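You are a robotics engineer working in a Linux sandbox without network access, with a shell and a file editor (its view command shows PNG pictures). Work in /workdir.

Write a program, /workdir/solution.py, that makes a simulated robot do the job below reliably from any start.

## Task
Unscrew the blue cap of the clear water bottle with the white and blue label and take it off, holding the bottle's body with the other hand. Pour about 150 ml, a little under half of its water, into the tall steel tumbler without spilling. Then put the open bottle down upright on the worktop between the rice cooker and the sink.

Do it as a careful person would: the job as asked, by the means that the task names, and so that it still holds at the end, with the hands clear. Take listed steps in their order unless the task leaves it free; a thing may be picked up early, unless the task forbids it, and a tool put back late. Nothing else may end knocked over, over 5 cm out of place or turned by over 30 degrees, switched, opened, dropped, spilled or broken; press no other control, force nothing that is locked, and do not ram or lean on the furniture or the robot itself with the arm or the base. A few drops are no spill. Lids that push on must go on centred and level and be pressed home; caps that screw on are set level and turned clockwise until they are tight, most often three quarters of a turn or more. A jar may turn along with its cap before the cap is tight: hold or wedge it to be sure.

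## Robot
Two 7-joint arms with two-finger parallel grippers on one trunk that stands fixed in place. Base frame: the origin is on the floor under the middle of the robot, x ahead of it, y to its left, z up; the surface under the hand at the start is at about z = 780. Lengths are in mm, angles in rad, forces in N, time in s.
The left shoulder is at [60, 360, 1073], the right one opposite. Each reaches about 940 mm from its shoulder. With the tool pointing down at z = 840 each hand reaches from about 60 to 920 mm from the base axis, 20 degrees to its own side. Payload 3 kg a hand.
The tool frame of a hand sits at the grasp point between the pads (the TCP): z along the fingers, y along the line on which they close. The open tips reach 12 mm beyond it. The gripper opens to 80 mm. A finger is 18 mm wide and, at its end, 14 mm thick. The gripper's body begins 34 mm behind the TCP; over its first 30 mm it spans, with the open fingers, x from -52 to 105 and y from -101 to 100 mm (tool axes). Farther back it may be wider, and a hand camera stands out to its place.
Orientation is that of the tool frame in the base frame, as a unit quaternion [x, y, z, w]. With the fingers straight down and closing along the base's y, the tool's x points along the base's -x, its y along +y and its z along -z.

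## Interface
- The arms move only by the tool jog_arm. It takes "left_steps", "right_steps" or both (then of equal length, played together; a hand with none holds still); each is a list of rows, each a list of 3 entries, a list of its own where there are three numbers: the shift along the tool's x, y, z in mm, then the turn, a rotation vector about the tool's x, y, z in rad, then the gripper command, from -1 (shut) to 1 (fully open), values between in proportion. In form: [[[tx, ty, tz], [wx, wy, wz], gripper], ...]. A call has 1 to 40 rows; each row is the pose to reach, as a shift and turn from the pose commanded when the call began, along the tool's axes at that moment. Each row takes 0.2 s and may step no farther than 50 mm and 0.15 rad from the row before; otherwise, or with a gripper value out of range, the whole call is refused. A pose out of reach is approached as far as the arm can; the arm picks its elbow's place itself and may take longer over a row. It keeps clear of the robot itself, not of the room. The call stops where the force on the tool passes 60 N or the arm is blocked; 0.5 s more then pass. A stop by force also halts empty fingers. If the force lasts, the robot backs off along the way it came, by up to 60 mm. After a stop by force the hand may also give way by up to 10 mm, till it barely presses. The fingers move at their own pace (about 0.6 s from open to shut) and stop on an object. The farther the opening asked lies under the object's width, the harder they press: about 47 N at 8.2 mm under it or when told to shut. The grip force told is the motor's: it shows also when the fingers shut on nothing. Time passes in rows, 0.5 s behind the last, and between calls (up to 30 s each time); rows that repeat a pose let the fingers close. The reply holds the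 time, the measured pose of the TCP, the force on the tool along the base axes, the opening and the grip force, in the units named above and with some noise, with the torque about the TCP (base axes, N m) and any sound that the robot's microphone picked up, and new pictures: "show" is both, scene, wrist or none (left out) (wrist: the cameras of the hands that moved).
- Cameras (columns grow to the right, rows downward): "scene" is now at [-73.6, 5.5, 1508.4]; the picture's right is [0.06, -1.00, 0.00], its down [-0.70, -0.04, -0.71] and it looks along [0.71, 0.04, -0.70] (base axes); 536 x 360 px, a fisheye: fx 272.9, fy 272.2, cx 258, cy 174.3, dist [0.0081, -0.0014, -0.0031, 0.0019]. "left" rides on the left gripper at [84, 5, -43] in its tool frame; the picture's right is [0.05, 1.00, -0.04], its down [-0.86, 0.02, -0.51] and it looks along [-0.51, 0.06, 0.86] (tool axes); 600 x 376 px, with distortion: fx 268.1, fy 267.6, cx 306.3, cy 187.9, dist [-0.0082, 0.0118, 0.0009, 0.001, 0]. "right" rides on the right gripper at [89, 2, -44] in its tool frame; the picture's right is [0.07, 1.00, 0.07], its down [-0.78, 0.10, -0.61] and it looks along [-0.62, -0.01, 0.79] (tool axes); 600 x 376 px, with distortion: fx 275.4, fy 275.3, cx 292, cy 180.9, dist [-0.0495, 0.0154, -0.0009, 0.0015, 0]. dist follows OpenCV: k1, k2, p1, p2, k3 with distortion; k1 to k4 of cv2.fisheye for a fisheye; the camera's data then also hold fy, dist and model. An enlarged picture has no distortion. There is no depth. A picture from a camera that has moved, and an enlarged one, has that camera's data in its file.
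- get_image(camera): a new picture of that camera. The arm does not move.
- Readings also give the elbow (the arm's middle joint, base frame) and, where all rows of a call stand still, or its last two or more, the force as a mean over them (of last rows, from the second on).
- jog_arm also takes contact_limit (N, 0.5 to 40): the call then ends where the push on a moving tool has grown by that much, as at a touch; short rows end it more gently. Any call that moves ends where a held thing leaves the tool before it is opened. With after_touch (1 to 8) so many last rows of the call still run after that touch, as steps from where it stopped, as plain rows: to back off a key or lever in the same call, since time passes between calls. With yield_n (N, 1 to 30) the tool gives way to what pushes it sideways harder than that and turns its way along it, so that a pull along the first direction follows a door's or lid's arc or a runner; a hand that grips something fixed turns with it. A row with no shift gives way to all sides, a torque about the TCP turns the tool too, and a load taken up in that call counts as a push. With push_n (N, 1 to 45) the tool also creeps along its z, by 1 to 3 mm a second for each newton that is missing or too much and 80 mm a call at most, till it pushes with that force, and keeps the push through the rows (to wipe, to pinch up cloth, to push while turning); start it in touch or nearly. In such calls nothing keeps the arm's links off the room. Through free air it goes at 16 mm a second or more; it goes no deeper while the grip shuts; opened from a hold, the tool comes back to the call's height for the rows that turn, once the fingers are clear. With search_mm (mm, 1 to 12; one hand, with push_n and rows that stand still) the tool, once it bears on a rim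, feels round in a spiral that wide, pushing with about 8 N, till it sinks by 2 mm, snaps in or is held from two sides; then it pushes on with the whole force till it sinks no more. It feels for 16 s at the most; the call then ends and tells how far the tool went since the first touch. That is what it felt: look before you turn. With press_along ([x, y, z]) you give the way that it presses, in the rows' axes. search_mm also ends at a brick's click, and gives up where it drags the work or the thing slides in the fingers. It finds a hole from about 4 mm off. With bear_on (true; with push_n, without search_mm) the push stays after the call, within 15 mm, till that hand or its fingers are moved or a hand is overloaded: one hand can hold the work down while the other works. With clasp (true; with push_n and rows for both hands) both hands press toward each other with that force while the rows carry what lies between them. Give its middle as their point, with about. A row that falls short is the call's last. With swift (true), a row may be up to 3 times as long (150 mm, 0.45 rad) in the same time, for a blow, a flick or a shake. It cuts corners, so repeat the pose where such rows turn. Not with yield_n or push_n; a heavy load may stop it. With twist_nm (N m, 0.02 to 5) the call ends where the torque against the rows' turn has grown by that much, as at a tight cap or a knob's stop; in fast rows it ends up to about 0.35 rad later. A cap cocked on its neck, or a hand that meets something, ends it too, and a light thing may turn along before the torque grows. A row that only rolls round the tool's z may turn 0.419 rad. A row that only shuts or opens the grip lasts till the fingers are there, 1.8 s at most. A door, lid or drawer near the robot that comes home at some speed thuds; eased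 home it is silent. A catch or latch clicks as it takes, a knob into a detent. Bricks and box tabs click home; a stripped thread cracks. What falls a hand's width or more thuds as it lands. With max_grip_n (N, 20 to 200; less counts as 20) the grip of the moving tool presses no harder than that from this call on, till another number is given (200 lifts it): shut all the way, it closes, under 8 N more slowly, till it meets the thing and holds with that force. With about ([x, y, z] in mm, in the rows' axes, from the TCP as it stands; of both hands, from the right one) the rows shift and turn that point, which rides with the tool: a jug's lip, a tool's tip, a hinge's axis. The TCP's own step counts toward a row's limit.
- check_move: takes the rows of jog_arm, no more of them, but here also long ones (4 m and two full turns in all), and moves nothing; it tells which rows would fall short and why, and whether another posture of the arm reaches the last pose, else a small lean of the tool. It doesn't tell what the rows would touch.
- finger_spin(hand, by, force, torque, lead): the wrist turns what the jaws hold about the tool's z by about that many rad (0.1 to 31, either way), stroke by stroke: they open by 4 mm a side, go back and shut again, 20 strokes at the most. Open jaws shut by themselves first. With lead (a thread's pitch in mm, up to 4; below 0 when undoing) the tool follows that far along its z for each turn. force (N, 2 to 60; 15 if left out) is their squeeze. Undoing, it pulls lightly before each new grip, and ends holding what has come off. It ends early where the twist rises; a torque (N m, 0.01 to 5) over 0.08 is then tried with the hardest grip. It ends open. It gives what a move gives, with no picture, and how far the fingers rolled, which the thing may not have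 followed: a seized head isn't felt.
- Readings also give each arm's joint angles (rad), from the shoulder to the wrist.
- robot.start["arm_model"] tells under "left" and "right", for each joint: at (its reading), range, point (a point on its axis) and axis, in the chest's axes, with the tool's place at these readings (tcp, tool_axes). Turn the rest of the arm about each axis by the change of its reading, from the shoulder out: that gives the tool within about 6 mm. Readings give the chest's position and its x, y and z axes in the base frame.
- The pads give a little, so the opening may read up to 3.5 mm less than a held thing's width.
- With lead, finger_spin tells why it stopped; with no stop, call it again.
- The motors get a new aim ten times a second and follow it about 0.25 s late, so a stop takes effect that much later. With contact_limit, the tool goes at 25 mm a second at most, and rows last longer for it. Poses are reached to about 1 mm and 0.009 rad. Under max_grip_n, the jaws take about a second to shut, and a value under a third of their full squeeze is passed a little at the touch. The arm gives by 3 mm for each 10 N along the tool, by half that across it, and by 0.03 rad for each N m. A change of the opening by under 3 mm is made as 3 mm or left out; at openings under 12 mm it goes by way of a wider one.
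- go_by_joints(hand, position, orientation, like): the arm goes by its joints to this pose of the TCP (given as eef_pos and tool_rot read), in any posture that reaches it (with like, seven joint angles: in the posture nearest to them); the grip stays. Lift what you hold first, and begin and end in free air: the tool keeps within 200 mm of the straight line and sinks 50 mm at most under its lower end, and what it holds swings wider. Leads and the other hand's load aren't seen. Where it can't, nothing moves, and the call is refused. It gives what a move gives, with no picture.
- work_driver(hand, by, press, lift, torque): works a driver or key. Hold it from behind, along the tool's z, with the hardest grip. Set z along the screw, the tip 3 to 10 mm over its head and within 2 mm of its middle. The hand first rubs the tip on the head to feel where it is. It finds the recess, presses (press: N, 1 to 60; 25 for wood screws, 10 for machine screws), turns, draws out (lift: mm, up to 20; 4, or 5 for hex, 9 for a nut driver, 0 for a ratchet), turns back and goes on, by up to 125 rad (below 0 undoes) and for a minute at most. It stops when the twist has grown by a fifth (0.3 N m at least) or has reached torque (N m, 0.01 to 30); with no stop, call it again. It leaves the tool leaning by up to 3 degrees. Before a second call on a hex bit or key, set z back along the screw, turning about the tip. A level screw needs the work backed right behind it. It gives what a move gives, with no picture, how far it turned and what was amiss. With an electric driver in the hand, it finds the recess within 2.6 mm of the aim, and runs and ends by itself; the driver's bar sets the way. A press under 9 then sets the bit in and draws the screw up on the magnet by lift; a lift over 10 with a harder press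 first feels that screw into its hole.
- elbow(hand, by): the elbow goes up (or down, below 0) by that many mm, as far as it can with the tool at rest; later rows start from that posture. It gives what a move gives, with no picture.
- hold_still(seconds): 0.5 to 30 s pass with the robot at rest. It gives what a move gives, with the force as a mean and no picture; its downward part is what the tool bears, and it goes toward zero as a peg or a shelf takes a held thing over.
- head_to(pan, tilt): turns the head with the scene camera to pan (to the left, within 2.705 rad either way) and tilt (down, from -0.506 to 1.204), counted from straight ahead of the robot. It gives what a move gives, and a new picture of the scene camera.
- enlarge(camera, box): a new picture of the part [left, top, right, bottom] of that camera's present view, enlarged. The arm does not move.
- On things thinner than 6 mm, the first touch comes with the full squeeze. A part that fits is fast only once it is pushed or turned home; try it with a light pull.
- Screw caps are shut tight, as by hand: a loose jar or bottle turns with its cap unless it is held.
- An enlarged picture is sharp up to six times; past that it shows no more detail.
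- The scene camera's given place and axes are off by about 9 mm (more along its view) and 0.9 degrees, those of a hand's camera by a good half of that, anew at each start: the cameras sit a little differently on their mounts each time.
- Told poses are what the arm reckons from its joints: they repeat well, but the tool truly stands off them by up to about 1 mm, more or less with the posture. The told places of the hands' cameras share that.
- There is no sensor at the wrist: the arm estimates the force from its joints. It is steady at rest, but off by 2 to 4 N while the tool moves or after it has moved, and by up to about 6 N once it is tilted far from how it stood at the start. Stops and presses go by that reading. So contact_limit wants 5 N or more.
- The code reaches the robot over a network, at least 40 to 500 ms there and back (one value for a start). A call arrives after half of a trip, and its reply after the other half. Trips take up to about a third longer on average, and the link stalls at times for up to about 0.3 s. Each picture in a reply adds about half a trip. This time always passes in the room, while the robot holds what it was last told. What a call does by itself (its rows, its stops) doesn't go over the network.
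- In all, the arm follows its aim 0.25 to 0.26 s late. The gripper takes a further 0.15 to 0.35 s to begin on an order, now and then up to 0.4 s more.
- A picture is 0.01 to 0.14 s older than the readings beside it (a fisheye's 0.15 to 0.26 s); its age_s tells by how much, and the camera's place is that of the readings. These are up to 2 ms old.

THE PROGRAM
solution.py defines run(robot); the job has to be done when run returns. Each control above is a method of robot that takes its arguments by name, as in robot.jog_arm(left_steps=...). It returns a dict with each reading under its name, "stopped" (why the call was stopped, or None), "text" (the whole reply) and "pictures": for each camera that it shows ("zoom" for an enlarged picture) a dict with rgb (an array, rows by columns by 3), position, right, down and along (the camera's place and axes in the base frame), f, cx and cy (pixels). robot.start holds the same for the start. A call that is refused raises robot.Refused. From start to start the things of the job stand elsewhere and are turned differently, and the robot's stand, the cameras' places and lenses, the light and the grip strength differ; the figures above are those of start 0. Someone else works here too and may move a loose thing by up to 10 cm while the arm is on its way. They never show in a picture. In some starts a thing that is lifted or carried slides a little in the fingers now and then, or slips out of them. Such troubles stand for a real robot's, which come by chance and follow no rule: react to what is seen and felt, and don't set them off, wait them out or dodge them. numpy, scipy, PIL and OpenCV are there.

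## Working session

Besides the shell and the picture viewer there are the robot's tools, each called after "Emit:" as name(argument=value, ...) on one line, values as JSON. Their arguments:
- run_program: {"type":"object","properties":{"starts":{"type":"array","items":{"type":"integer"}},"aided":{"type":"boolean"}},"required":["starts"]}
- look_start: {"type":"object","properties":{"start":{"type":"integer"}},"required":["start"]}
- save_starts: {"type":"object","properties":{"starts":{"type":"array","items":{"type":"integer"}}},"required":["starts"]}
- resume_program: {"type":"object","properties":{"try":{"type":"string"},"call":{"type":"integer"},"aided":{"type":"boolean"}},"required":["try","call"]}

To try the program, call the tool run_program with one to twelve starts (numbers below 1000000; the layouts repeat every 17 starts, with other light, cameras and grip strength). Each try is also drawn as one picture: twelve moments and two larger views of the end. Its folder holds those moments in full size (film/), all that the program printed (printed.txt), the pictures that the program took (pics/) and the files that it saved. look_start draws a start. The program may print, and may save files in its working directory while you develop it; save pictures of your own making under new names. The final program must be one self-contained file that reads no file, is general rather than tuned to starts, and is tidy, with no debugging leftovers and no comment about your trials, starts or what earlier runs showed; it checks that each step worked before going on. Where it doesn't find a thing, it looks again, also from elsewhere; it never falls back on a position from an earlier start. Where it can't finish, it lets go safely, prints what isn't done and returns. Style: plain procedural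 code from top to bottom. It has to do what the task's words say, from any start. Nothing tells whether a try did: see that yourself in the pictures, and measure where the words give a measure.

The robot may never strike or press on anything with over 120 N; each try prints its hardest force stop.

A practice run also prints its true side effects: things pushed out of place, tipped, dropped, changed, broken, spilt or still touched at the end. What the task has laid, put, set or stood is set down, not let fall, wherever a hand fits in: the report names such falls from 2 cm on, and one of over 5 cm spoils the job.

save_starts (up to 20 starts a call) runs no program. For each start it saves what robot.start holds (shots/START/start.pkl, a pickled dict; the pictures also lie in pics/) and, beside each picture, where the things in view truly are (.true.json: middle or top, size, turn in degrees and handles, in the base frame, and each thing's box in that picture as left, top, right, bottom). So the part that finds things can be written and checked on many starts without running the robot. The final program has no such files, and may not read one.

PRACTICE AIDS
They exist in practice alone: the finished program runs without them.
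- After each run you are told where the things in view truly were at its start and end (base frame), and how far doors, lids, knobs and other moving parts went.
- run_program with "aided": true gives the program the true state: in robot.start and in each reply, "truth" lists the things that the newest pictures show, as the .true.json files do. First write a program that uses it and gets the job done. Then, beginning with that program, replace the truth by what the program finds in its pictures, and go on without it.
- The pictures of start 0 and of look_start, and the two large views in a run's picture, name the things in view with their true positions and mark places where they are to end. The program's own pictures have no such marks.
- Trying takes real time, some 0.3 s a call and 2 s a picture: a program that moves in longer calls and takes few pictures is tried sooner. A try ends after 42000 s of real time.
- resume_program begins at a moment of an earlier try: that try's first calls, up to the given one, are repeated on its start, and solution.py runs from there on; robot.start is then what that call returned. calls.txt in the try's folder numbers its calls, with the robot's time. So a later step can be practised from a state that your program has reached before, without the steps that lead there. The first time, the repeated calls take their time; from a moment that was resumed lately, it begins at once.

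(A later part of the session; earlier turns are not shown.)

```bash
cd /workdir && ls && wc -l src/*.py && cat dev/build.py && cat dev/devtail.py
```

```text
dev
frames.py
keep
pics
runs
shots
solution.py
src
start0
summ.py
  124 src/a_head.py
  171 src/b_vision.py
   81 src/c_water.py
  179 src/d_arms.py
  114 src/e_look.py
  523 src/f_job.py
 1192 total
import sys,re
mode=sys.argv[1]
s=''.join(open(f'/workdir/src/{n}.py').read() for n in 'a_head b_vision c_water d_arms e_look f_job'.split())
if mode=='final': s=''.join(l for l in s.splitlines(True) if not l.rstrip().endswith('# DEV'))
else: s+=open('/workdir/dev/devtail.py').read()+f'\nDRY = {mode=="dry"}\n'
open('/workdir/solution.py','w').write(s)
print(len(s.splitlines()),'lines')


np.set_printoptions(precision=2, suppress=True, linewidth=220)
TRUTH = {}
def report(job, camera, thing, guess, top):
    name = "steel tumbler" if thing == "tumbler" else "water bottle"
    t = TRUTH.get(name)
    ref = np.zeros(3) if t is None else np.array(t["centre"]) + UP * (95 if thing == "tumbler" else 108)
    if thing == "cap" and "water bottle cap" in TRUTH: ref = np.array(TRUTH["water bottle cap"]["centre"]) + 8 * UP
    sd = np.sqrt(np.diag(job.beliefs[0][2]))[SLOT[thing]]
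    if camera.startswith(" "): print("         -> err", (top - ref).round(1), "sd", sd.round(1))
    else: print("   look", camera, thing, "guess", (guess - ref).round(0), "fit", None if top is None else (top - ref).round(1))

class Spy:
    def __init__(self, robot):
        self.robot, self.start, self.Refused, self.n = robot, robot.start, robot.Refused, 0
        self.note(robot.start)
    def note(self, r):
        for t in r.get("truth", []):
            old = TRUTH.get(t["name"])
            TRUTH[t["name"]] = t
            if "centre" in t and (old is None or np.abs(np.array(old["centre"]) - t["centre"]).max() > 0.5 or old.get("tilt") != t.get("tilt")):
                print("      TRUTH", t["name"], t["centre"], "tilt", t.get("tilt"), "yaw", t.get("yaw"))
    def __getattr__(self, name):
        def f(**a):
            import time
            self.n += 1; t0 = time.time()
            r = getattr(self.robot, name)(**a)
            if name not in ("get_image", "enlarge"):
                h = a.get("hand") or ("right" if "right_steps" in a else "left")
                extra = [l for l in r["text"].split("\n") if not l.startswith(("left_", "right_", "chest", "head pan", "time", "truth", "left joints", "right joints", "taken"))]
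                print("#%d %s %s rows %d t=%s real %.0f" % (self.n, name, h, len(a.get(h + "_steps", [])), r.get("time"), time.time() - t0), r.get(h + "_eef_pos"), "q", np.array(r.get(h + "_joint angles")), "F", r.get(h + "_contact_force"), "w", r.get(h + "_grip_width"), r.get(h + "_gripper_force"), extra or "")
            self.note(r)
            return r
        return f
_run = run
MEAS = []
_weigh_in = weigh_in
def weigh_in(job, camera, pic, thing, top):
    import copy
    MEAS.append(dict(camera=camera, thing=thing, top=top, position=pic["position"], axes=camera_axes(pic), slot=job.beliefs[0][1][SLOT[camera]].copy(), truth=copy.deepcopy(TRUTH)))
    _weigh_in(job, camera, pic, thing, top)
def run(robot):
    import pickle
    import contextlib
    with open("log.txt", "w", buffering=1) as log:
        try:
            with contextlib.redirect_stdout(log): _run(Spy(robot))
        finally: pickle.dump(MEAS, open("meas.pkl", "wb"))
    print("".join(l for l in open("log.txt") if l.startswith(("Done", "Not done", "Letting"))))
```

```bash
cd /workdir && cat src/a_head.py && cat src/f_job.py | head -420
```

```text
"""Unscrew the water bottle, pour about 150 ml into the steel tumbler and stand the bottle down.

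One hand (the holder) grips the bottle's body from the side. The other (the helper) takes the cap
off, sets it down and then watches the tumbler. Lengths are in mm, volumes in ml.
"""
from contextlib import suppress
from types import SimpleNamespace

import cv2
import numpy as np
from scipy.ndimage import gaussian_filter1d, map_coordinates
from scipy.optimize import brentq, least_squares, minimize
from scipy.spatial.transform import Rotation

# The bottle, with heights counted from its foot: (height, outer radius), and what sits on it.
BOTTLE = np.array([(0, 25), (5, 29.5), (12, 31), (138, 31), (148, 29.5), (157, 25.5), (167, 21.3),
                   (176, 17.2), (183, 13.5), (208, 13.5)])
MOUTH, NECK_R, BODY_R, WALL = 208.0, 13.5, 31.0, 1.0
CAP_TOP, CAP_H, CAP_R = 212.0, 16.0, 16.0
ORANGE_LINE, WATER_R = 120.0, 29.6
RIM, RIM_R = 190.0, 49.0

# Outlines as circles (radius, height above the thing's top).
OUTLINES = {"cap": [(15.6, 0), (16.2, -1), (16.2, -16), (16, -19), (16, -21)],
            "ring": [(15.5, -19.5), (15.5, -22.4)],
            "tumbler": [(47.4, 0)]}

# The stream, in ml/s: FLOW_GAIN * (the surface's height above the lip + FLOW_HEAD) ** FLOW_POWER.
FLOW_GAIN, FLOW_HEAD, FLOW_POWER = 0.00275, 4.2, 3.45

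# The lip's way to the tumbler: (tilt in degrees, short of its middle, drawn back along the tool, above its rim).
LIP_PATH = np.array([(0, 190, 105, 228), (25, 125, 50, 190), (50, 62, 0, 112), (62, 34, 0, 64),
                     (70, 21, 0, 35), (75, 16, 0, 23), (88, 16, 0, 14)])

# Balls that cover a hand: (x, y, z in tool axes, radius).
HAND_BALLS = np.array([(0, -75, -68, 42), (0, 0, -68, 42), (0, 75, -68, 42), (88, 0, -48, 28),
                       (0, 0, -140, 50), (0, 0, -230, 50)])
# And a forearm: (from the wrist along it, along the wrist's hinge, radius).
FOREARM_BALLS = np.array([(0, -25, 58), (0, 75, 55), (80, 70, 50), (170, 30, 60), (250, 0, 60), (330, 0, 62)])
ELBOW_R = 100.0
ELBOW_INWARD = (0.9, -0.4, 1.5, -1.9, 1.0, -0.4)
STRAIGHT_ELBOW = 0.45
DOWN_REACH = 765.0
FRONT_STRIP, FREE_DEPTH, BACK_ROW_HEIGHT = 60.0, 370.0, 130.0
SINK_HALF, COOKER_HALF = 260.0, 70.0
BOTTLE_GRIP_N, CAP_GRIP_N = 40, 25

POUR_ML, POUR_SLACK = 150.0, 15.0
WORKTOP_GUESS = 780.0
GRIP_HEIGHT, GRIP_AHEAD, LOW_LIFT = 80.0, 2.5, 30.0
ROW_S = 0.2
UP = np.array([0.0, 0.0, 1.0])
UPRIGHT = np.eye(3)
OUTWARD = {"left": 1, "right": -1}

# What the filter estimates: how each camera sits off its told place, and the tops of the two things.
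SLOT = {"scene": slice(0, 6), "left": slice(6, 12), "right": slice(12, 18),
        "cap": slice(18, 21), "ring": slice(18, 21), "tumbler": slice(21, 24)}


class Failed(Exception):
    """A step could not be done."""


class NoWay(Failed):
    """No rehearsed route was good enough, so nothing moved."""


# ---------------------------------------------------------------- geometry

def level_dir(angle):
    return np.array([np.cos(angle), np.sin(angle), 0.0])


def bearing(vector):
    return np.arctan2(vector[1], vector[0])


def turn(rotvec):
    return Rotation.from_rotvec(rotvec).as_matrix()


def rotvec(matrix):
    return Rotation.from_matrix(matrix).as_rotvec()


def skew(v):
    return np.array([[0, -v[2], v[1]], [v[2], 0, -v[0]], [-v[1], v[0], 0]])


def at_height(point, z):
    return np.array([point[0], point[1], z])


def apart(a, b):
    """Distance as seen from above."""
    return np.linalg.norm((a - b)[..., :2], axis=-1)


def grid(*axes):
    return np.stack(np.meshgrid(*axes, indexing="ij"), -1).reshape(-1, len(axes)).astype(float)


def circle(radius, height, count):
    return np.array([radius * level_dir(a) + height * UP for a in np.arange(count) * 2 * np.pi / count])


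def sideways(heading):
    """Tool axes with the fingers level along the heading and the camera on top."""
    z = level_dir(heading)
    return np.stack([UP, np.cross(z, UP), z], 1)


def downward(heading):
    """Tool axes with the fingers down and the camera looking toward the heading."""
    x = -level_dir(heading)
    return np.stack([x, np.cross(-UP, x), -UP], 1)


def tipped(heading, angle):
    """The turn that tips what is upright toward the heading."""
    return turn(np.cross(UP, level_dir(heading)) * angle)




# ---------------------------------------------------------------- the steps

def begin(robot):
    spread = np.diag(np.r_[5, 5, 10, [0.012] * 3, ([3.5, 3.5, 6] + [0.006] * 3) * 2, [1000, 1000, 0.5] * 2] ** 2)
    spread[np.ix_([20, 23], [20, 23])] += 12 ** 2
    mean = np.r_[np.zeros(18), 600, 0, WORKTOP_GUESS + CAP_TOP, 600, 0, WORKTOP_GUESS + RIM]
    return SimpleNamespace(robot=robot, now=dict(robot.start), beliefs=[(0, mean, spread)],
                           arms={hand: arm_of(robot.start, hand) for hand in OUTWARD},
                           grip=dict.fromkeys(OUTWARD, 1), held=dict.fromkeys(OUTWARD),
                           log=[],  # DEV
                           holder="left", helper="right", between=None, mark="cap", cap_loose=False, taken=[],
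                           full=None, level=None, extra_tilt=0.0, standing=False)


def survey(job):
    """Finds the bottle, the tumbler, the worktop's edge, the sink and the rice cooker, and shares out the work."""
    see(job, "cap")
    rim = see(job, "tumbler")
    for hand in OUTWARD:
        look(job, hand, "cap")
        look(job, hand, "tumbler")
    job.edge = search(job, "worktop's edge", lambda camera: front_edge(picture(job, camera), foot_of_bottle(job)))
    sink = search(job, "sink", lambda camera: sink_middle(picture(job, camera), job.edge))
    cooker = search(job, "rice cooker", lambda camera: cooker_middle(picture(job, camera), job.edge, sink))
    job.between = (sink - np.sign(sink) * SINK_HALF, cooker + np.sign(sink) * COOKER_HALF)
    print("   between", [(job.edge[0] + job.edge[1][:, 1] * y).round() for y in job.between])  # DEV
    job.holder, job.helper = sorted(OUTWARD, key=lambda hand: apart(rim, job.arms[hand].points[0]))


def worktop_height(job):
    return top_of(job, "tumbler")[2] - RIM


def on_worktop(job, depth, part):
    """The point that far behind the front edge, that part of the way from the sink to the rice cooker."""
    sink, cooker = job.between
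    return at_height(job.edge[0] + job.edge[1] @ [depth, sink + part * (cooker - sink), 0], worktop_height(job))


def front_places(*more):
    """Options (depth, part, more) for places near the front edge, where the sink leaves just a strip."""
    options = grid(FRONT_STRIP + np.array([0, 45, 90]), np.arange(-0.21, 0.75, 0.06), *more)
    return options[(options[:, 0] == FRONT_STRIP) | (options[:, 1] > 0)]


def size_up(job):
    """Views the bottle from above and from two sides, which also shows how the camera sits."""
    cap = top_of(job, "cap")
    hand = job.helper if apart(cap, job.arms[job.helper].points[0]) < DOWN_REACH + 60 else job.holder
    shoulder = job.arms[hand].points[0]
    heading = bearing(cap - shoulder)
    above = at_height(shoulder + level_dir(heading) * min(apart(cap, shoulder) - 20, DOWN_REACH - 20), cap[2] + 110)
    glide(job, hand, [(above, downward(heading - OUTWARD[hand] * 0.5))])
    for angle in (-1.4, 1.9):
        look(job, hand, "cap")
        look(job, hand, "tumbler")
        roll(job, hand, OUTWARD[hand] * angle)
    look(job, hand, "cap")
    look(job, hand, "tumbler")


def approach(foot, heading):
    """The holder's poses on its way to the bottle: high up, for a last look, before the body and round it."""
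    axes = sideways(heading)
    return [(foot + height * UP - back * axes[:, 2], axes)
            for back, height in ((150, 350), (85, 200), (75, GRIP_HEIGHT), (GRIP_AHEAD, GRIP_HEIGHT))]


def swing_in(job):
    """Brings the holder's tool level above the worktop, with the elbow inward, which leaves the joints room."""
    hand, arm, foot = job.holder, job.arms[job.holder], foot_of_bottle(job)
    ahead = bearing(foot - arm.points[0])
    options = grid(np.arange(0.3, 1.3, 0.15), [0.2, 0.5, 0.8])
    routes = [approach(foot, ahead + OUTWARD[hand] * outward)[::-1] for outward, _ in options]
    seeds = np.array([[inward - OUTWARD[hand] * ahead, *ELBOW_INWARD] for _, inward in options])
    grasps = follow(arm, seeds, np.array([r[0][0] for r in routes]), np.array([r[0][1] for r in routes]), 25)[0]
    ease, postures = rehearse(job, hand, routes, grasps)
    best = np.argmax(ease - np.abs(options - [0.75, 0.5]) @ [0.15, 0.1])
    print("   swing_in", options[best], ease[best].round(2), ease.max().round(2), grasps[best].round(2))  # DEV
    job.log.append(("swing", ease[best], options[best]))  # DEV
    if ease[best] <= 0:
        raise Failed("the bottle is out of reach")
    place, axes = routes[best][-1]
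    act(job, "go_by_joints", hand=hand, position=place.tolist(),
        orientation=Rotation.from_matrix(axes).as_quat().tolist(), like=postures[best].tolist())


def take_bottle(job):
    """Grips the bottle's body from the side, starting over whenever it is not where it was last seen."""
    hand = job.holder
    watch(job, top_of(job, "cap"))
    if pose(job, hand)[1][2, 0] < 0.7:
        swing_in(job)
    for _ in range(5):
        see(job, job.mark, OUTWARD)
        look(job, job.helper, "tumbler")
        look(job, hand, "tumbler")
        foot, heading = foot_of_bottle(job), bearing(pose(job, hand)[1][:, 2])
        turns = grid(np.arange(-0.6, 0.61, 0.15))
        heading += choose(job, hand, "grip the bottle", turns, lambda by: approach(foot, heading + by),
                          0.15 * np.abs(turns[:, 0]))[0]
        high, near, before, round_it = approach(foot, heading)
        reach(job, hand, [high, near])
        if look(job, hand, job.mark) is not None and apart(foot_of_bottle(job), foot) < 20:
            foot = foot_of_bottle(job)
            high, near, before, round_it = approach(foot, heading)
            reach(job, hand, [before])
            look(job, job.helper, job.mark)
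            if apart(foot_of_bottle(job), foot) < 5:
                reach(job, hand, [round_it], step=15)
                if close_on_bottle(job, foot):
                    return
                reach(job, hand, [before], step=25)
        reach(job, hand, [high])
    raise Failed("the bottle could not be gripped")


def close_on_bottle(job, foot):
    """Shuts the holder if the bottle is between its fingers, and notes the water's level. Tells if it holds."""
    hand = job.holder
    before = water_line(picture(job, hand), foot)
    if before is None or apart(before[0], foot) > 12:
        return False
    width = set_grip(job, hand, -1, max_grip_n=BOTTLE_GRIP_N)
    seen = water_line(picture(job, hand), foot)
    if seen is None or abs(width - 2 * BODY_R) > 7:
        ease_open(job, hand)
        return False
    point, _, level = seen
    place, axes = pose(job, hand)
    job.held[hand], job.standing = width, False
    job.level = level or point[2] - foot[2]
    job.full = job.full or content(job.level)
    job.foot, job.seat = (foot - place) @ axes * [1, 0, 1], UPRIGHT
    job.squint = (at_height(point, place[2]) - place) @ axes - job.foot * [0, 0, 1]
    print("   held", job.foot.round(1), "squint", job.squint.round(1), "level %.1f ml %.0f" % (job.level, job.full))  # DEV
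    return True


def gauge(job):
    """Lets the water settle, then measures its level and the bottle's seat in the fingers. Tells if it could."""
    for _ in range(3):
        act(job, "hold_still", seconds=1)
        place, axes = pose(job, job.holder)
        seen = water_line(picture(job, job.holder), place + axes @ (job.foot + job.squint))
        if seen is not None and (seen[1] or job.level > ORANGE_LINE):
            point, height, level = seen
            job.level = level or job.level
            point = (point - place) @ axes - job.squint
            job.seat = turn([0, 0, point[1] / max(point[0], 35)])
            job.foot = point - (height or job.level) * job.seat[:, 0]
            print("   gauge", job.foot.round(1), "seat", np.degrees(rotvec(job.seat)).round(1), "level %.1f poured %.0f" % (job.level, poured(job)))  # DEV
            return True
    return False


def well_held(job):
    return abs(job.foot[0] + GRIP_HEIGHT) < 20 and abs(job.foot[2] - GRIP_AHEAD) < 6


def poured(job):
    return job.full - content(job.level) if job.full else 0


def enough(job):
    return poured(job) > POUR_ML - POUR_SLACK


def carrying(job, foot, heading, lean=UPRIGHT):
    """The holder's pose that brings the bottle's foot there."""
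    axes = lean @ sideways(heading) @ job.seat.T
    return foot - axes @ job.foot, axes


def held_at(job):
    """Where the holder has the bottle's foot, and its own heading."""
    place, axes = pose(job, job.holder)
    return place + axes @ job.foot, bearing(axes[:, 2])


def set_down(job, foot, heading, lean=UPRIGHT):
    """Lowers the bottle till it rests there, all the way by touch if its seat is unknown. Tells if it is well held."""
    known = gauge(job)
    good = known and well_held(job)
    lean = lean if good else UPRIGHT
    foot = at_height(foot, worktop_height(job) + BOTTLE[0, 1] * np.linalg.norm(rotvec(lean)))
    down = carrying(job, foot, heading, lean)
    if known:
        reach(job, job.holder, [shifted(down, LOW_LIFT * UP), shifted(down, 18 * UP)], step=20, swing=0.06)
    if touch_down(job, job.holder, down) > 9 and known:
        job.taken.append(foot)
        reach(job, job.holder, [shifted(pose(job, job.holder), LOW_LIFT * UP)], step=12)
        raise Failed("the bottle met something above the worktop")
    expect_bottle(job, foot + CAP_TOP * lean @ UP, 4)
    return good


def release_bottle(job):
    """Opens the fingers and backs off a little. If the bottle clings to a pad, rubs it off against the worktop."""
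    hand, foot = job.holder, held_at(job)[0]
    ease_open(job, hand)
    place, axes = pose(job, hand)
    for press in range(7, 13):
        before = water_line(picture(job, hand), foot)
        reach(job, hand, [(place - 10 * axes[:, 2], axes)], step=5)
        after = water_line(picture(job, hand), foot - 5 * axes[:, 2])
        if before is None or after is None or apart(before[0], after[0]) < 6:
            return
        rubs = [(place - press * UP + aside * axes[:, 1], axes) for aside in (0, -8, 8, 0)]
        glide(job, hand, [(place, axes), *rubs, (place, axes)], step=3)
    job.held[hand] = set_grip(job, hand, -1)
    raise Failed("the bottle clings to a finger")


def let_go(job):
    """Leaves the bottle standing and backs away. Tells if it is then seen there."""
    hand = job.holder
    foot, heading = held_at(job)
    release_bottle(job)
    reach(job, hand, [shifted(pose(job, hand), -65 * level_dir(heading))], step=15)
    near = approach(at_height(foot, worktop_height(job)), heading)[1]
    reach(job, hand, [near, shifted(near, 60 * UP - 50 * level_dir(heading))])
    return apart(see(job, job.mark, [hand]), foot) < 40


def rest(job, foot, heading, lean=UPRIGHT):
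    """Rests the held bottle there. If it has slid in the fingers, lets go of it, to take it anew."""
    if not set_down(job, foot, heading, lean):
        watch(job, top_of(job, "cap"))
        let_go(job)
        raise Failed("the bottle slid in the fingers")


def lift(job):
    """If the bottle rests on the worktop, raises it a little and makes sure that it has come along."""
    for _ in range(3):
        foot, heading = held_at(job)
        if foot[2] > worktop_height(job) + LOW_LIFT / 3:
            return
        reach(job, job.holder, [carrying(job, foot + LOW_LIFT * UP, heading)], step=12, swing=0.06)
        if not (gauge(job) and well_held(job)):
            rest(job, foot, heading)
    raise Failed("the bottle could not be lifted")


def carry(job, purpose, options, stance, costs):
    """Carries the bottle level and upright to above the best of these stances (foot, heading, lean), and gives it."""
    lift(job)
    start, first_heading = held_at(job)
    height = max(start[2], worktop_height(job) + LOW_LIFT)

    def route(*way):
        foot, heading, lean = stance(*way)
        return [carrying(job, at_height(start, height), first_heading), carrying(job, at_height(foot, height), heading),
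                carrying(job, foot, heading, lean)]

    rim = top_of(job, "tumbler")
    paths = np.array([np.linspace(start, stance(*way)[0], 20) for way in options])[:, -1 if height > rim[2] else 2:]
    passing = apart(paths, rim).min(1)
    crowding = np.maximum(150 - passing, 0) / 150 + sum(2 * (apart(paths[:, -1], place) < 90) for place in job.taken)
    way = choose(job, job.holder, purpose, options, route, costs + crowding, passing > BODY_R + RIM_R + 15)
    reach(job, job.holder, route(*way)[:2], step=22, swing=0.07)
    return stance(*way)


def carry_home(job):
    """Carries the bottle to above a free place between the sink and the rice cooker."""
    def stance(depth, part, outward):
        foot = on_worktop(job, depth, part)
        return foot, bearing(foot - job.arms[job.holder].points[0]) + OUTWARD[job.holder] * outward, UPRIGHT

    options = grid([80, 115, 150, 190, 230], np.arange(0.2, 0.81, 0.1), [0.3, 0.6, 0.9, 1.2])
    return carry(job, "stand the bottle down", options, stance, np.abs(options - [160, 0.5, 0.7]) @ [0.001, 0.8, 0.1])


def present(job):
    """If need be, brings the bottle within the helper's reach, even leaning it that way. Gives its lean."""
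    hand, shoulder = job.holder, job.arms[job.helper].points[0]
    start = held_at(job)[0]
    if apart(shoulder, start) < DOWN_REACH + 10:
        expect_bottle(job, start + CAP_TOP * UP, 3)
        return UPRIGHT

    def stance(depth, part, outward, veer):
        foot = on_worktop(job, depth, part)
        angle = max(apart(shoulder, foot) - DOWN_REACH, 0) / 400 / np.cos(veer)
        return (foot, bearing(foot - job.arms[hand].points[0]) + OUTWARD[hand] * outward,
                tipped(bearing(shoulder - foot) + OUTWARD[hand] * veer, angle))

    options = front_places(np.arange(0.3, 1, 0.15), [0, 0.45, 0.9])
    feet, headings, leans = (np.array(column) for column in zip(*[stance(*way) for way in options]))
    routes = {hand: [[carrying(job, *each)] for each in zip(feet, headings, leans)],
              job.helper: [[(foot + CAP_TOP * lean @ UP, lean @ downward(bearing(foot - shoulder)))]
                           for foot, lean in zip(feet, leans)]}
    gaps = arm_gap(job, {each: rehearse(job, each, routes[each])[1] for each in OUTWARD})
    costs = (apart(feet, start) / 1500 + 0.1 * np.abs(options[:, 2] - 0.75)
             + 7 * np.linalg.norm(rotvec(leans), axis=1) + np.maximum(35 - gaps, 0) / 40)
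    foot, heading, lean = carry(job, "bring the bottle nearer", options, stance, costs)
    rest(job, foot, heading, lean)
    return lean


def unscrew(job, lean):
    """Twists the cap off with the helper and lifts it clear of the neck."""
    hand = job.helper
    top, axis = top_of(job, "cap"), lean @ UP
    heading = bearing(top - job.arms[hand].points[0])
    for _ in range(3):
        reach(job, hand, [(top + 75 * axis, lean @ downward(heading - OUTWARD[hand] * 0.9))])
        first = look(job, hand, "cap", lean)
        roll(job, hand, -OUTWARD[hand] * 1.8)
        if look(job, hand, "cap", lean) is None and first is None:
            continue
        top, axes = top_of(job, "cap"), lean @ downward(heading + OUTWARD[hand] * 0.9)
        job.grip[hand] = 0.3
        reach(job, hand, [(top + 25 * axis, axes), (top + 8 * axis, axes), (top - axis, axes)], step=18)
        job.cap_loose = True
        if any("come off" in act(job, "finger_spin", hand=hand, by=-12, force=CAP_GRIP_N, torque=2, lead=-3)["text"]
               for _ in range(2)):
            job.mark, job.grip[hand], job.held[hand] = "ring", -1, 2 * CAP_R
            reach(job, hand, [shifted(pose(job, hand), way * axis) for way in (20, 75)], step=15, max_grip_n=CAP_GRIP_N)
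            unwind(job, hand)
            return
    raise Failed("the cap did not come off")


def unwind(job, hand):
    """Turns the hand's last joint back to its zero."""
    _, tool, _, pivots = forward(job.arms[hand], posture(job, hand)[None])
    roll(job, hand, -posture(job, hand)[6] * np.sign(pivots[0, 6] @ tool[0, :, 2]))


def lay_cap(job, before_sink=True):
    """Sets the cap down on the worktop's front part, on the helper's side of the bottle."""
    hand, shoulder = job.helper, job.arms[job.helper].points[0]
    if not job.held[hand]:
        return

    def route(depth, part, lean, outward):
        point = on_worktop(job, depth, part) + (CAP_H - 1 + CAP_R * lean) * UP
        heading = bearing(point - shoulder)
        axes = tipped(heading, -lean) @ downward(heading + OUTWARD[hand] * outward)
        return [(point - way * axes[:, 2], axes) for way in (180, 45, 16, 0)]

    options = front_places([0, 0.1, 0.2, 0.3], [-0.6, 0])
    points = np.array([on_worktop(job, *option[:2]) for option in options])
    aside = OUTWARD[hand] * (points - pose(job, job.holder)[0]) @ job.edge[1][:, 1]
    costs = 0.0005 * aside + np.abs(options) @ [-0.001, 0, 1.5, 0.1]
    allowed = (aside > 170) & ((options[:, 1] > 0) | before_sink)
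    high, above, near, down = route(*choose(job, hand, "set the cap down", options, route, costs, allowed, 0.2))
    reach(job, hand, [high, above, near], step=25)
    touch_down(job, hand, down)
    job.cap_loose = False
    job.taken.append(down[0])
    release_cap(job, hand)
    reach(job, hand, [above, high])
    job.grip[hand] = 1


def trace_cap(job):
    """If the loosened cap is not in the hand, finds out whether it is on the neck, or else where it may lie."""
    if not job.cap_loose or job.held[job.helper]:
        return
    job.cap_loose, job.mark = False, "ring"
    below = at_height(pose(job, job.helper)[0], worktop_height(job) + CAP_H)
    pics = [picture(job, "scene"), picture(job, job.helper)]
    if job.held[job.holder]:
        foot, heading = held_at(job)
        lean = pose(job, job.holder)[1] @ job.seat @ sideways(heading).T
        expect_bottle(job, foot + CAP_TOP * lean @ UP, 4)
        watch(job, top_of(job, "cap"))
        if any(look(job, camera, "cap", lean) is not None for camera in (job.helper, "scene")):
            job.mark = "cap"
            return
    for pic in pics + [picture(job, job.helper)]:
        job.taken += spot(pic, "cap", below, 290)
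    print("   taken", np.round(job.taken).tolist())  # DEV


def blue_at_fingers(job, hand):
    blue = shades(picture(job, hand))["blue"] > 0.2
    rows, columns = blue.shape
    return blue[rows // 2:, columns // 4:-columns // 4]


def release_cap(job, hand):
    """Opens the fingers and rises a little. If the cap clings to a pad, rocks it off against the worktop."""
    place, axes = pose(job, hand)
    set_grip(job, hand, 0.3)
    for _ in range(6):
        before = blue_at_fingers(job, hand)
        reach(job, hand, [(place + 15 * UP, axes)], step=8)
        print("   cling", before.sum(), (before & blue_at_fingers(job, hand)).sum() / before.sum())  # DEV
        if (before & blue_at_fingers(job, hand)).sum() <= 0.82 * before.sum():
            return
        glide(job, hand, [(place, axes @ turn([0, angle, 0])) for angle in (0, 0.25, -0.25, 0)], step=8, swing=0.1)
    raise Failed("the cap clings to a finger")


def tilted(job, heading, toward, tilt):
    """The holder's pose for that tilt of the bottle: the steeper, the nearer its lip is to the rim."""
    short, back, height = (np.interp(np.degrees(tilt), LIP_PATH[:, 0], LIP_PATH[:, k]) for k in (1, 2, 3))
    lean = tipped(toward, tilt)
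    lip = top_of(job, "tumbler") - short * level_dir(toward) - back * level_dir(heading) + height * UP
    return carrying(job, lip - lean @ (MOUTH * UP + NECK_R * level_dir(toward)), heading, lean)


def tip_out(job, poses):
    """Tips out what is missing, less so at first, and learns from the new level how much steeper to go."""
    before = content(job.level)
    caution = 0 if job.extra_tilt else 6 * max(abs(job.foot[2] - GRIP_AHEAD) - 1, 0.3)
    tilts = pouring_tilts(before, POUR_ML - poured(job) - caution)
    print("   tilts", np.degrees(tilts).round(1).tolist(), "caution", caution, "extra", job.extra_tilt)  # DEV
    if DRY: job.full += 150; tilts = np.radians([52, 52])  # DEV
    try:
        reach(job, job.holder, poses(np.linspace(np.radians(50), tilts[0] - 0.04, 6)[1:]))
        reach(job, job.holder, poses(tilts + job.extra_tilt))
    finally:
```

```bash
cd /workdir && sed -n 420,530p src/f_job.py && cat src/e_look.py
```

```text
    finally:
        reach(job, job.holder, poses(np.radians([50, 25, 10, 3, 0])), swing=0.1)
    if not gauge(job):
        raise Failed("the water in the bottle cannot be seen")
    extras = np.linspace(-0.06, 0.06, 60)
    job.extra_tilt += min(extras, key=lambda extra: abs(before - outflow(before, tilts - extra) - content(job.level)))


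def pour(job):
    """Pours till the level in the bottle shows that enough is in the tumbler, or the grip has become poor."""
    hand = job.holder
    watch(job, top_of(job, "tumbler"))
    look(job, job.helper, "tumbler")
    lift(job)
    for _ in range(6):
        rim = top_of(job, "tumbler")
        ahead = bearing(rim - job.arms[hand].points[0])
        foot, first_heading = held_at(job)
        raised = carrying(job, at_height(foot, rim[2] + 20), first_heading)

        def poses(outward, inward, tilts):
            heading = ahead + OUTWARD[hand] * outward
            return [tilted(job, heading, heading - OUTWARD[hand] * inward, tilt) for tilt in tilts]

        options = grid(np.arange(0, 1.3, 0.15), [0.25, 0.5, 0.75, 1, 1.25])
        way = choose(job, hand, "pour", options, lambda *way: [raised] + poses(*way, np.radians(LIP_PATH[:, 0])),
                     np.abs(options - [0.7, 1.25]) @ [0.1, 0.5])
        reach(job, hand, [raised] + poses(*way, [0]), step=30, swing=0.1)
        if not (gauge(job) and well_held(job)) or enough(job):
            return
        if apart(see(job, "tumbler", OUTWARD), rim) > 10:
            continue
        reach(job, hand, poses(*way, np.radians([25, 50])), swing=0.1)
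        way_back = poses(*way, np.radians([25, 0]))
        look(job, job.helper, "tumbler")
        if apart(top_of(job, "tumbler"), rim) > 10:
            reach(job, hand, way_back, swing=0.1)
            continue
        tip_out(job, lambda tilts: poses(*way, tilts))
        if enough(job):
            return


def stand_bottle(job):
    """Stands the bottle on the worktop between the sink and the rice cooker."""
    if job.held[job.holder]:
        look(job, job.helper, "tumbler")
        set_down(job, *carry_home(job))
        job.standing = let_go(job)


def work(job):
    """Does what is left of the job, in its order."""
    if job.between is None:
        survey(job)
        size_up(job)
    if not job.held[job.holder] and not (job.standing and enough(job)):
        take_bottle(job)
    if job.mark == "cap":
        unscrew(job, present(job))
    try:
        lay_cap(job, before_sink=False)
    except NoWay:
        with suppress(NoWay):
            rest(job, *carry_home(job))
            lay_cap(job)
    if not enough(job):
        pour(job)
    stand_bottle(job)
    lay_cap(job)


def back_off(job):
    """Opens the empty hands that are at the bottle and draws them back."""
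    for hand in OUTWARD:
        place, axes = pose(job, hand)
        if not job.held[hand] and (job.grip[hand] < 1 or apart(place, top_of(job, "cap")) < 50):
            set_grip(job, hand, 1)
            glide(job, hand, [(place - 75 * axes[:, 2], axes)], step=15)


def undone(job):
    steps = {"the cap is not off": job.mark == "ring",
             "the cap is not set down": not job.held[job.helper],
             f"about {poured(job):.0f} ml are poured, not {POUR_ML:.0f}": abs(poured(job) - POUR_ML) < 2 * POUR_SLACK,
             "the bottle does not stand between the rice cooker and the sink": job.standing}
    return [step for step, done in steps.items() if not done]


def run(robot):
    job = begin(robot)
    for _ in range(5):
        try:
            work(job)
        except (Failed, robot.Refused) as trouble:
            print(f"Letting go: {trouble}.")
            for step in (back_off, trace_cap, stand_bottle):
                with suppress(Failed, robot.Refused):
                    step(job)
        if job.standing and enough(job) and not job.held[job.helper]:
            break
    with suppress(Failed, robot.Refused):
        lay_cap(job)
    print("Not done: " + "; ".join(undone(job)) + "." if undone(job) else f"Done: poured about {poured(job):.0f} ml.")


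# ---------------------------------------------------------------- keeping track of the things

def top_of(job, thing):
    return job.beliefs[0][1][SLOT[thing]].copy()


def foot_of_bottle(job):
    return top_of(job, "cap") - CAP_TOP * UP


def corrected(job, camera, pic):
    shift, twist = job.beliefs[0][1][SLOT[camera]].reshape(2, 3)
    return with_pose(pic, pic["position"] + camera_axes(pic) @ shift, camera_axes(pic) @ turn(twist))


def picture(job, camera):
    return corrected(job, camera, act(job, "get_image", camera=camera)["pictures"][camera])


def close_up(job, camera, pic, point, radius):
    middle, half = project(pic, point), 1.15 * pic["f"] * radius / ((point - pic["position"]) @ pic["along"])
    size = np.array(pic["rgb"].shape[1::-1])
    box = np.r_[np.clip(middle - half, 0, size - 16), np.clip(middle + half, 16, size)]
    return corrected(job, camera, act(job, "enlarge", camera=camera, box=box.astype(int).tolist())["pictures"]["zoom"])


def weigh_in(job, camera, pic, thing, top):
    """A Kalman step for each belief, twice: as if the thing had stayed, and as if it had been moved."""
    ray = top - pic["position"]
    seen = np.zeros((3, 24))
    seen[:, SLOT[camera]] = np.hstack([-camera_axes(pic), skew(ray) @ camera_axes(pic)])
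    told = top + seen @ job.beliefs[0][1]
    seen[:, SLOT[thing]] = np.eye(3)
    noise = (0.7 + np.linalg.norm(ray) / 800) ** 2 * np.eye(3) + 0.012 ** 2 * np.outer(ray, ray)
    beliefs = []
    for odds, mean, spread in job.beliefs:
        for doubt, moved in ((0, 0), (3, 60)):
            wider = spread.copy()
            wider[SLOT[thing], SLOT[thing]] += np.diag([moved ** 2, moved ** 2, 0])
            miss, scatter = told - seen @ mean, seen @ wider @ seen.T + noise
            gain = wider @ seen.T @ np.linalg.inv(scatter)
            surprise = (miss @ np.linalg.solve(scatter, miss) + np.linalg.slogdet(scatter)[1]) / 2
            beliefs.append((odds - doubt - surprise, mean + gain @ miss, wider - gain @ scatter @ gain.T))
    job.beliefs = sorted(beliefs, key=lambda belief: -belief[0])[:12]


def expect_bottle(job, top, error):
    """Tells the filter where the hand has brought the bottle's top."""
    for _, mean, spread in job.beliefs:
        mean[SLOT["cap"]] = top
        spread[SLOT["cap"]] = spread[:, SLOT["cap"]] = 0
        spread[SLOT["cap"], SLOT["cap"]] = np.diag([error ** 2, error ** 2, 4])


def look(job, camera, thing, lean=UPRIGHT):
    """Looks for the thing round where it is expected. Gives its top as now believed, or None if not seen."""
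    pic = picture(job, camera)
    unknown = job.beliefs[0][2][SLOT[thing], SLOT[thing]][0, 0] > 300 ** 2
    for guess in spot(pic, thing, top_of(job, thing), 950 if unknown else 150, whole=unknown):
        zoom = close_up(job, camera, pic, guess - 8 * UP, 80 if thing == "tumbler" else 48)
        top = fit_outline(zoom, thing, guess, lean)
        report(job, camera, thing, guess, top)  # DEV
        if top is not None and np.linalg.norm(top - guess) < 18 + 0.08 * np.linalg.norm(guess - pic["position"]):
            weigh_in(job, camera, pic, thing, top)
            report(job, "   ->", thing, guess, top_of(job, thing))  # DEV
            return top_of(job, thing)
    print("   look", camera, thing, "not seen")  # DEV
    return None


def vantage_points(job):
    """Names one camera after another, turning free wrists and the head in between."""
    yield from ("scene", "left", "right")
    for hand in OUTWARD:
        if not job.held[hand] and pose(job, hand)[1][2, 2] < -0.7:
            for angle in (-0.7, -0.7, -0.7, 2.9, -0.8):
                roll(job, hand, OUTWARD[hand] * angle)
                yield hand
    for pan in (0.7, -0.7, 0):
        act(job, "head_to", pan=pan, tilt=0.65)
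        yield "scene"


def search(job, name, finder):
    for camera in vantage_points(job):
        found = finder(camera)
        if found is not None:
            return found
    raise Failed(f"the {name} was not found")


def see(job, thing, cameras=()):
    """The thing's top, after a look with each of these cameras or, if none shows it, a search."""
    if all([look(job, camera, thing) is None for camera in cameras]):
        search(job, "open bottle" if thing == "ring" else thing, lambda camera: look(job, camera, thing))
    return top_of(job, thing)


def watch(job, target):
    """Brings the helper high up on its own side, with its camera on the target."""
    hand, shoulder = job.helper, job.arms[job.helper].points[0]

    def route(aside, short):
        way = level_dir(bearing(target - shoulder) + OUTWARD[hand] * aside)
        place = at_height(shoulder + way * (min(apart(target, shoulder), 780) - short), job.edge[0][2] + 400)
        heading = bearing(target - place)
        lean = np.clip(np.arctan2(apart(target, place) + 80, place[2] + 40 - target[2]) - 0.7, 0, 0.6)
        return [(place, tipped(heading, -lean) @ downward(heading))]

    options = grid([0.4, 0.55, 0.7], [110, 180, 250])
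    crowding = [max(280 - apart(route(*option)[0][0], top_of(job, "cap")), 0) / 200 for option in options]
    glide(job, hand, route(*choose(job, hand, "watch", options, route, options @ [0.5, 0.0005] + crowding, least=-np.inf)))
```

```bash
cd /workdir && cat src/d_arms.py && cat src/c_water.py
```

```text
# ---------------------------------------------------------------- rehearsing moves

def arm_of(start, hand):
    model = start["arm_model"][hand]
    chest, axes = np.array(start["chest position"]), np.array(start["chest axes"])
    pivots = np.array(model["axis"]) @ axes
    low, high = np.array(model["range"]).T
    low[3] = STRAIGHT_ELBOW
    return SimpleNamespace(at=np.array(model["at"]), low=low, high=high,
                           points=chest + np.array(model["point"]) @ axes,
                           pivots=pivots / np.linalg.norm(pivots, axis=1, keepdims=True),
                           tcp=chest + np.array(model["tcp"]) @ axes,
                           axes=turn(rotvec((np.array(model["tool_axes"]) @ axes).T)))


def forward(arm, postures):
    """For each posture: the TCP, the tool's axes, and each joint's place and axis."""
    spin, shift, points, pivots = np.tile(UPRIGHT, (len(postures), 1, 1)), 0, [], []
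    for point, pivot, angles in zip(arm.points, arm.pivots, (postures - arm.at).T):
        points.append(spin @ point + shift)
        pivots.append(spin @ pivot)
        spin = spin @ turn(angles[:, None] * pivot)
        shift = points[-1] - spin @ point
    return spin @ arm.tcp + shift, spin @ arm.axes, np.stack(points, 1), np.stack(pivots, 1)


def follow(arm, postures, places, axes, rounds):
    """The postures that the least joint motion leads to, and the room left in their tightest joint."""
    for _ in range(rounds):
        tcp, tool, points, pivots = forward(arm, postures)
        miss = np.hstack([(places - tcp) / 300, rotvec(axes @ tool.swapaxes(1, 2))])
        rates = np.concatenate([np.cross(pivots, tcp[:, None] - points) / 300, pivots], 2)
        change = (rates @ np.linalg.solve(rates.swapaxes(1, 2) @ rates + 2e-3 * np.eye(6), miss[..., None]))[..., 0]
        change *= 0.4 / np.maximum(np.abs(change).max(1, keepdims=True), 0.4)
        postures = np.clip(postures + change, arm.low, arm.high)
    room = np.minimum(postures - arm.low, arm.high - postures).min(1)
    return postures, room - 10 * np.linalg.norm(miss, axis=1)


def balls(arm, postures):
    """Centres and radii of balls that cover the hand and the forearm."""
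    tcp, tool, points, pivots = forward(arm, postures)
    wrist, elbow = points[:, 5], points[:, 3]
    upward = pivots[:, 4] * np.sign(((elbow - wrist) * pivots[:, 4]).sum(1, keepdims=True))
    hand = tcp[:, None] + HAND_BALLS[:, :3] @ tool.swapaxes(1, 2)
    forearm = wrist[:, None] + FOREARM_BALLS[:, :2] @ np.stack([upward, pivots[:, 5]], 1)
    return np.hstack([hand, forearm, elbow[:, None]]), np.r_[HAND_BALLS[:, 3], FOREARM_BALLS[:, 2], ELBOW_R]


def arm_gap(job, postures):
    """How far the two arms stay from each other in these postures, given by hand."""
    (left, radii), (right, _) = (balls(job.arms[hand], postures[hand]) for hand in OUTWARD)
    return (np.linalg.norm(left[:, :, None] - right[:, None], axis=-1) - radii - radii[:, None]).min((1, 2))


def clearance(job, hand, postures):
    """How far the arm stays from the worktop, the tumbler, what lines the wall and the other arm."""
    centres, radii = balls(job.arms[hand], postures)
    rim = top_of(job, "tumbler")
    height = centres[..., 2] - rim[2] + RIM
    depth = (centres - job.edge[0]) @ job.edge[1][:, 0]
    gaps = [np.hypot(np.minimum(depth + 15, 0), np.maximum(height, 0)),
            np.hypot(np.maximum(apart(centres, rim) - RIM_R, 0), np.maximum(height - RIM, 0)),
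            np.maximum(FREE_DEPTH - depth, height - BACK_ROW_HEIGHT) / 4 + radii * 0.75 + 18]
    current = {each: posture(job, each)[None] for each in OUTWARD}
    margin = np.minimum(arm_gap(job, current) - 15, 20)
    return np.minimum((np.min(gaps, axis=0) - radii).min(1), arm_gap(job, {**current, hand: postures}) - margin)


def rehearse(job, hand, routes, postures=None):
    """For each route (poses in a row): how easily the arm follows it (above 0 if it can), and its last posture."""
    arm = job.arms[hand]
    if postures is None:
        postures = np.tile(posture(job, hand), (len(routes), 1))
    ease = np.full(len(routes), 0.5)
    for stop in zip(*routes):
        places, axes = forward(arm, postures)[:2]
        shift = np.array([p for p, _ in stop]) - places
        swing = rotvec(np.array([a for _, a in stop]) @ axes.swapaxes(1, 2))
        count = 1 + int(max(np.linalg.norm(shift, axis=1).max() / 60, np.linalg.norm(swing, axis=1).max() / 0.25))
        for part in np.arange(1, count + 1) / count:
            postures, room = follow(arm, postures, places + part * shift, turn(part * swing) @ axes, 3)
            ease = np.min([ease, room, clearance(job, hand, postures) / 50], axis=0)
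    return ease, postures


def choose(job, hand, purpose, options, route_of, costs, allowed=True, least=0.0):
    """The option whose route the arm follows best, costs counted."""
    ease = np.where(allowed, rehearse(job, hand, [route_of(*option) for option in options])[0], -1)
    best = np.argmax(ease - costs - 10 * (ease <= least))
    print("   choose", purpose, options[best].round(2), "ease %.2f best %.2f" % (ease[best], ease.max()))  # DEV
    job.log.append((purpose, ease[best], options[best]))  # DEV
    if ease[best] <= least:
        raise NoWay(f"the {hand} arm has no way to {purpose}")
    return options[best]


# ---------------------------------------------------------------- moving

def act(job, control, **args):
    reply = getattr(job.robot, control)(**args)
    job.now.update(reply)
    for hand, width in job.held.items():
        if width and job.now[f"{hand}_grip_width"] < width - 10:
            job.held[hand] = None
            raise Failed(f"the {'bottle' if hand == job.holder else 'cap'} slipped out of the fingers")
    return reply


def pose(job, hand):
    return np.array(job.now[f"{hand}_eef_pos"]), Rotation.from_quat(job.now[f"{hand}_tool_rot"]).as_matrix()


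def posture(job, hand):
    return np.array(job.now[f"{hand}_joint angles"])


def shifted(tool_pose, by):
    return tool_pose[0] + by, tool_pose[1]


def glide(job, hand, route, step=40, swing=0.13, **limits):
    """Moves straight from pose to pose, a row at least for each. Gives why it stopped early, or None."""
    (place, axes), poses = pose(job, hand), []
    for next_place, next_axes in route:
        shift, spin = next_place - place, rotvec(next_axes @ axes.T)
        count = 1 + int(max(np.linalg.norm(shift) / step, np.linalg.norm(spin) / swing))
        poses += [(place + part * shift, turn(part * spin) @ axes) for part in np.arange(1, count + 1) / count]
        place, axes = next_place, next_axes
    for first in range(0, len(poses), 40):
        place, axes = pose(job, hand)
        rows = [[((p - place) @ axes).tolist(), rotvec(axes.T @ a).tolist(), job.grip[hand]]
                for p, a in poses[first:first + 40]]
        stopped = act(job, "jog_arm", **{f"{hand}_steps": rows}, **limits)["stopped"]
        if stopped:
            return stopped
    return None


def reach(job, hand, route, **pace):
    """Glides, and makes sure that the hand got there."""
    stopped = glide(job, hand, route, **pace)
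    place, axes = pose(job, hand)
    if stopped or np.linalg.norm(place - route[-1][0]) > 6 or np.linalg.norm(rotvec(axes.T @ route[-1][1])) > 0.05:
        raise Failed(f"the {hand} hand did not get where it should ({stopped or 'out of reach'})")


def roll(job, hand, angle):
    """Turns the hand about its own axis."""
    count = 1 + int(abs(angle) / 0.35)
    rows = [[[0, 0, 0], [0, 0, angle * k / count], job.grip[hand]] for k in range(1, count + 1)]
    act(job, "jog_arm", **{f"{hand}_steps": rows})


def set_grip(job, hand, command, **limits):
    job.grip[hand], job.held[hand] = command, None
    return act(job, "jog_arm", **{f"{hand}_steps": [[[0, 0, 0], [0, 0, 0], command]] * 2}, **limits)[f"{hand}_grip_width"]


def ease_open(job, hand):
    """Opens the fingers little by little, so that what they held settles between them."""
    commands = np.linspace(job.now[f"{hand}_grip_width"] / 40 - 1, 1, 6)[1:].clip(-1, 1)
    job.grip[hand], job.held[hand] = 1, None
    act(job, "jog_arm", **{f"{hand}_steps": [[[0, 0, 0], [0, 0, 0], command] for command in np.repeat(commands, 3)]})


def touch_down(job, hand, down):
    """Lowers the load till it is borne, at that pose or twice at the same height. Gives how much higher that is."""
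    expected = down[0][2]
    for limit in (6, 11, 11, 11):
        if not glide(job, hand, [shifted(down, -15 * UP)], step=2.5, contact_limit=limit):
            break
        height = pose(job, hand)[0][2]
        if height < down[0][2] or abs(height - expected) < 3:
            return height - down[0][2]
        expected = height
    raise Failed("the worktop was not felt where it was seen")


# ---------------------------------------------------------------- the water

def round_circles(pic, image, centres, radius, out, span):
    """Values just outside level circles as seen from above, up to span degrees from their far side."""
    angles = np.radians(np.arange(-span, span + 1, 4))
    offsets = np.stack([(radius + out) * np.sin(angles), -(radius + out) * np.cos(angles), out * np.cos(angles)], 1)
    return probe(pic, image, np.atleast_2d(centres), offsets)


def best_centre(score, centres):
    best = minimize(lambda c: -score(c)[0], centres[0], method="Nelder-Mead",
                    options={"initial_simplex": centres[score(centres).argmax()] + np.eye(4, 3), "xatol": 0.05})
    return best.x, -best.fun


def water_line(pic, foot):
    """From the holder's camera: a point on the bottle's axis, its height in the bottle and the water's.

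    The point is the middle of the label's orange line or, where water covers that, of the water's
    surface; then the heights are None. Gives None if no bottle stands near that foot.
    """
    shade = shades(pic)

    def step(hue, centres, radius, one, other, span):
        return np.nan_to_num(round_circles(pic, shade[hue], centres, radius, one, span)
                             - round_circles(pic, shade[hue], centres, radius, other, span))

    def orange(centres):
        return np.minimum(*[step("blue", centres, BODY_R, out, 0, 104) for out in (-1.5, 1.5)]).mean(1)

    def surface(centres):
        return np.clip(step("wood", centres, WATER_R, 0.7, -0.7, 176), -0.03, 0.06).mean(1)

    shifts = np.arange(-14, 15, 1.75)
    line, line_score = best_centre(orange, foot + grid(shifts, shifts, ORANGE_LINE + np.arange(-25, 9, 1.25)))
    water, water_score = best_centre(surface, foot + grid(shifts, shifts, np.arange(100, 146, 1.5)))
    print("   water_line", (line - foot).round(1), round(line_score, 3), (water - foot).round(1), round(water_score, 3))  # DEV
    if line_score < 0.06:
        return (water, None, None) if water_score > 0.018 else None
    depths = np.arange(3, 85, 0.25)
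    shine = np.median(step("light", line - depths[:, None] * UP, WATER_R, -0.5, 0.5, 88), axis=1)
    print("   depth", depths[shine.argmax()], shine.max().round(3), np.sort(shine[np.abs(depths - depths[shine.argmax()]) > 4])[-1].round(3))  # DEV
    return line, ORANGE_LINE, ORANGE_LINE - depths[shine.argmax()]


def volume(tilt, head):
    """What the tilted bottle holds with the water's surface that high above its lip."""
    heights = np.arange(1.5, MOUTH)
    radii = np.interp(heights, *BOTTLE.T) - WALL
    chord = (np.asarray(head)[..., None] + (MOUTH - heights) * np.cos(tilt)) / np.sin(tilt) - radii[-1]
    c = np.clip(chord / radii, -1, 1)
    return (radii ** 2 * (np.pi - np.arccos(c) + c * np.sqrt(1 - c * c))).sum(-1) / 1000


def content(level):
    """What the upright bottle holds at that level."""
    return volume(0.02, level - MOUTH)


def outflow(ml, tilts):
    """What runs out while the bottle passes through these tilts, one a row."""
    heads = np.arange(-8, 30, 2.0)
    left = ml
    for tilt in tilts:
        head = np.interp(left, volume(tilt, heads), heads)
        left -= ROW_S * FLOW_GAIN * max(head + FLOW_HEAD, 0) ** FLOW_POWER
    return ml - left


def pouring_tilts(ml, wanted):
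    """Tilts, one a row, that let that much run out in a steady stream and then cut it off."""
    first = brentq(lambda tilt: volume(tilt, 0) - ml, 0.5, 1.7)
    rows = int(np.clip(12 + wanted / 9, 16, 29))

    def tilts(last):
        return np.r_[first + np.radians([-6, -4, -2, -0.5]), np.linspace(first + 0.015, last, rows - 4), [last] * 4,
                     np.linspace(last, first - np.radians(10), 8)[1:]]

    return tilts(brentq(lambda last: outflow(ml, tilts(last)) - wanted, first, 1.75, xtol=1e-3))
```

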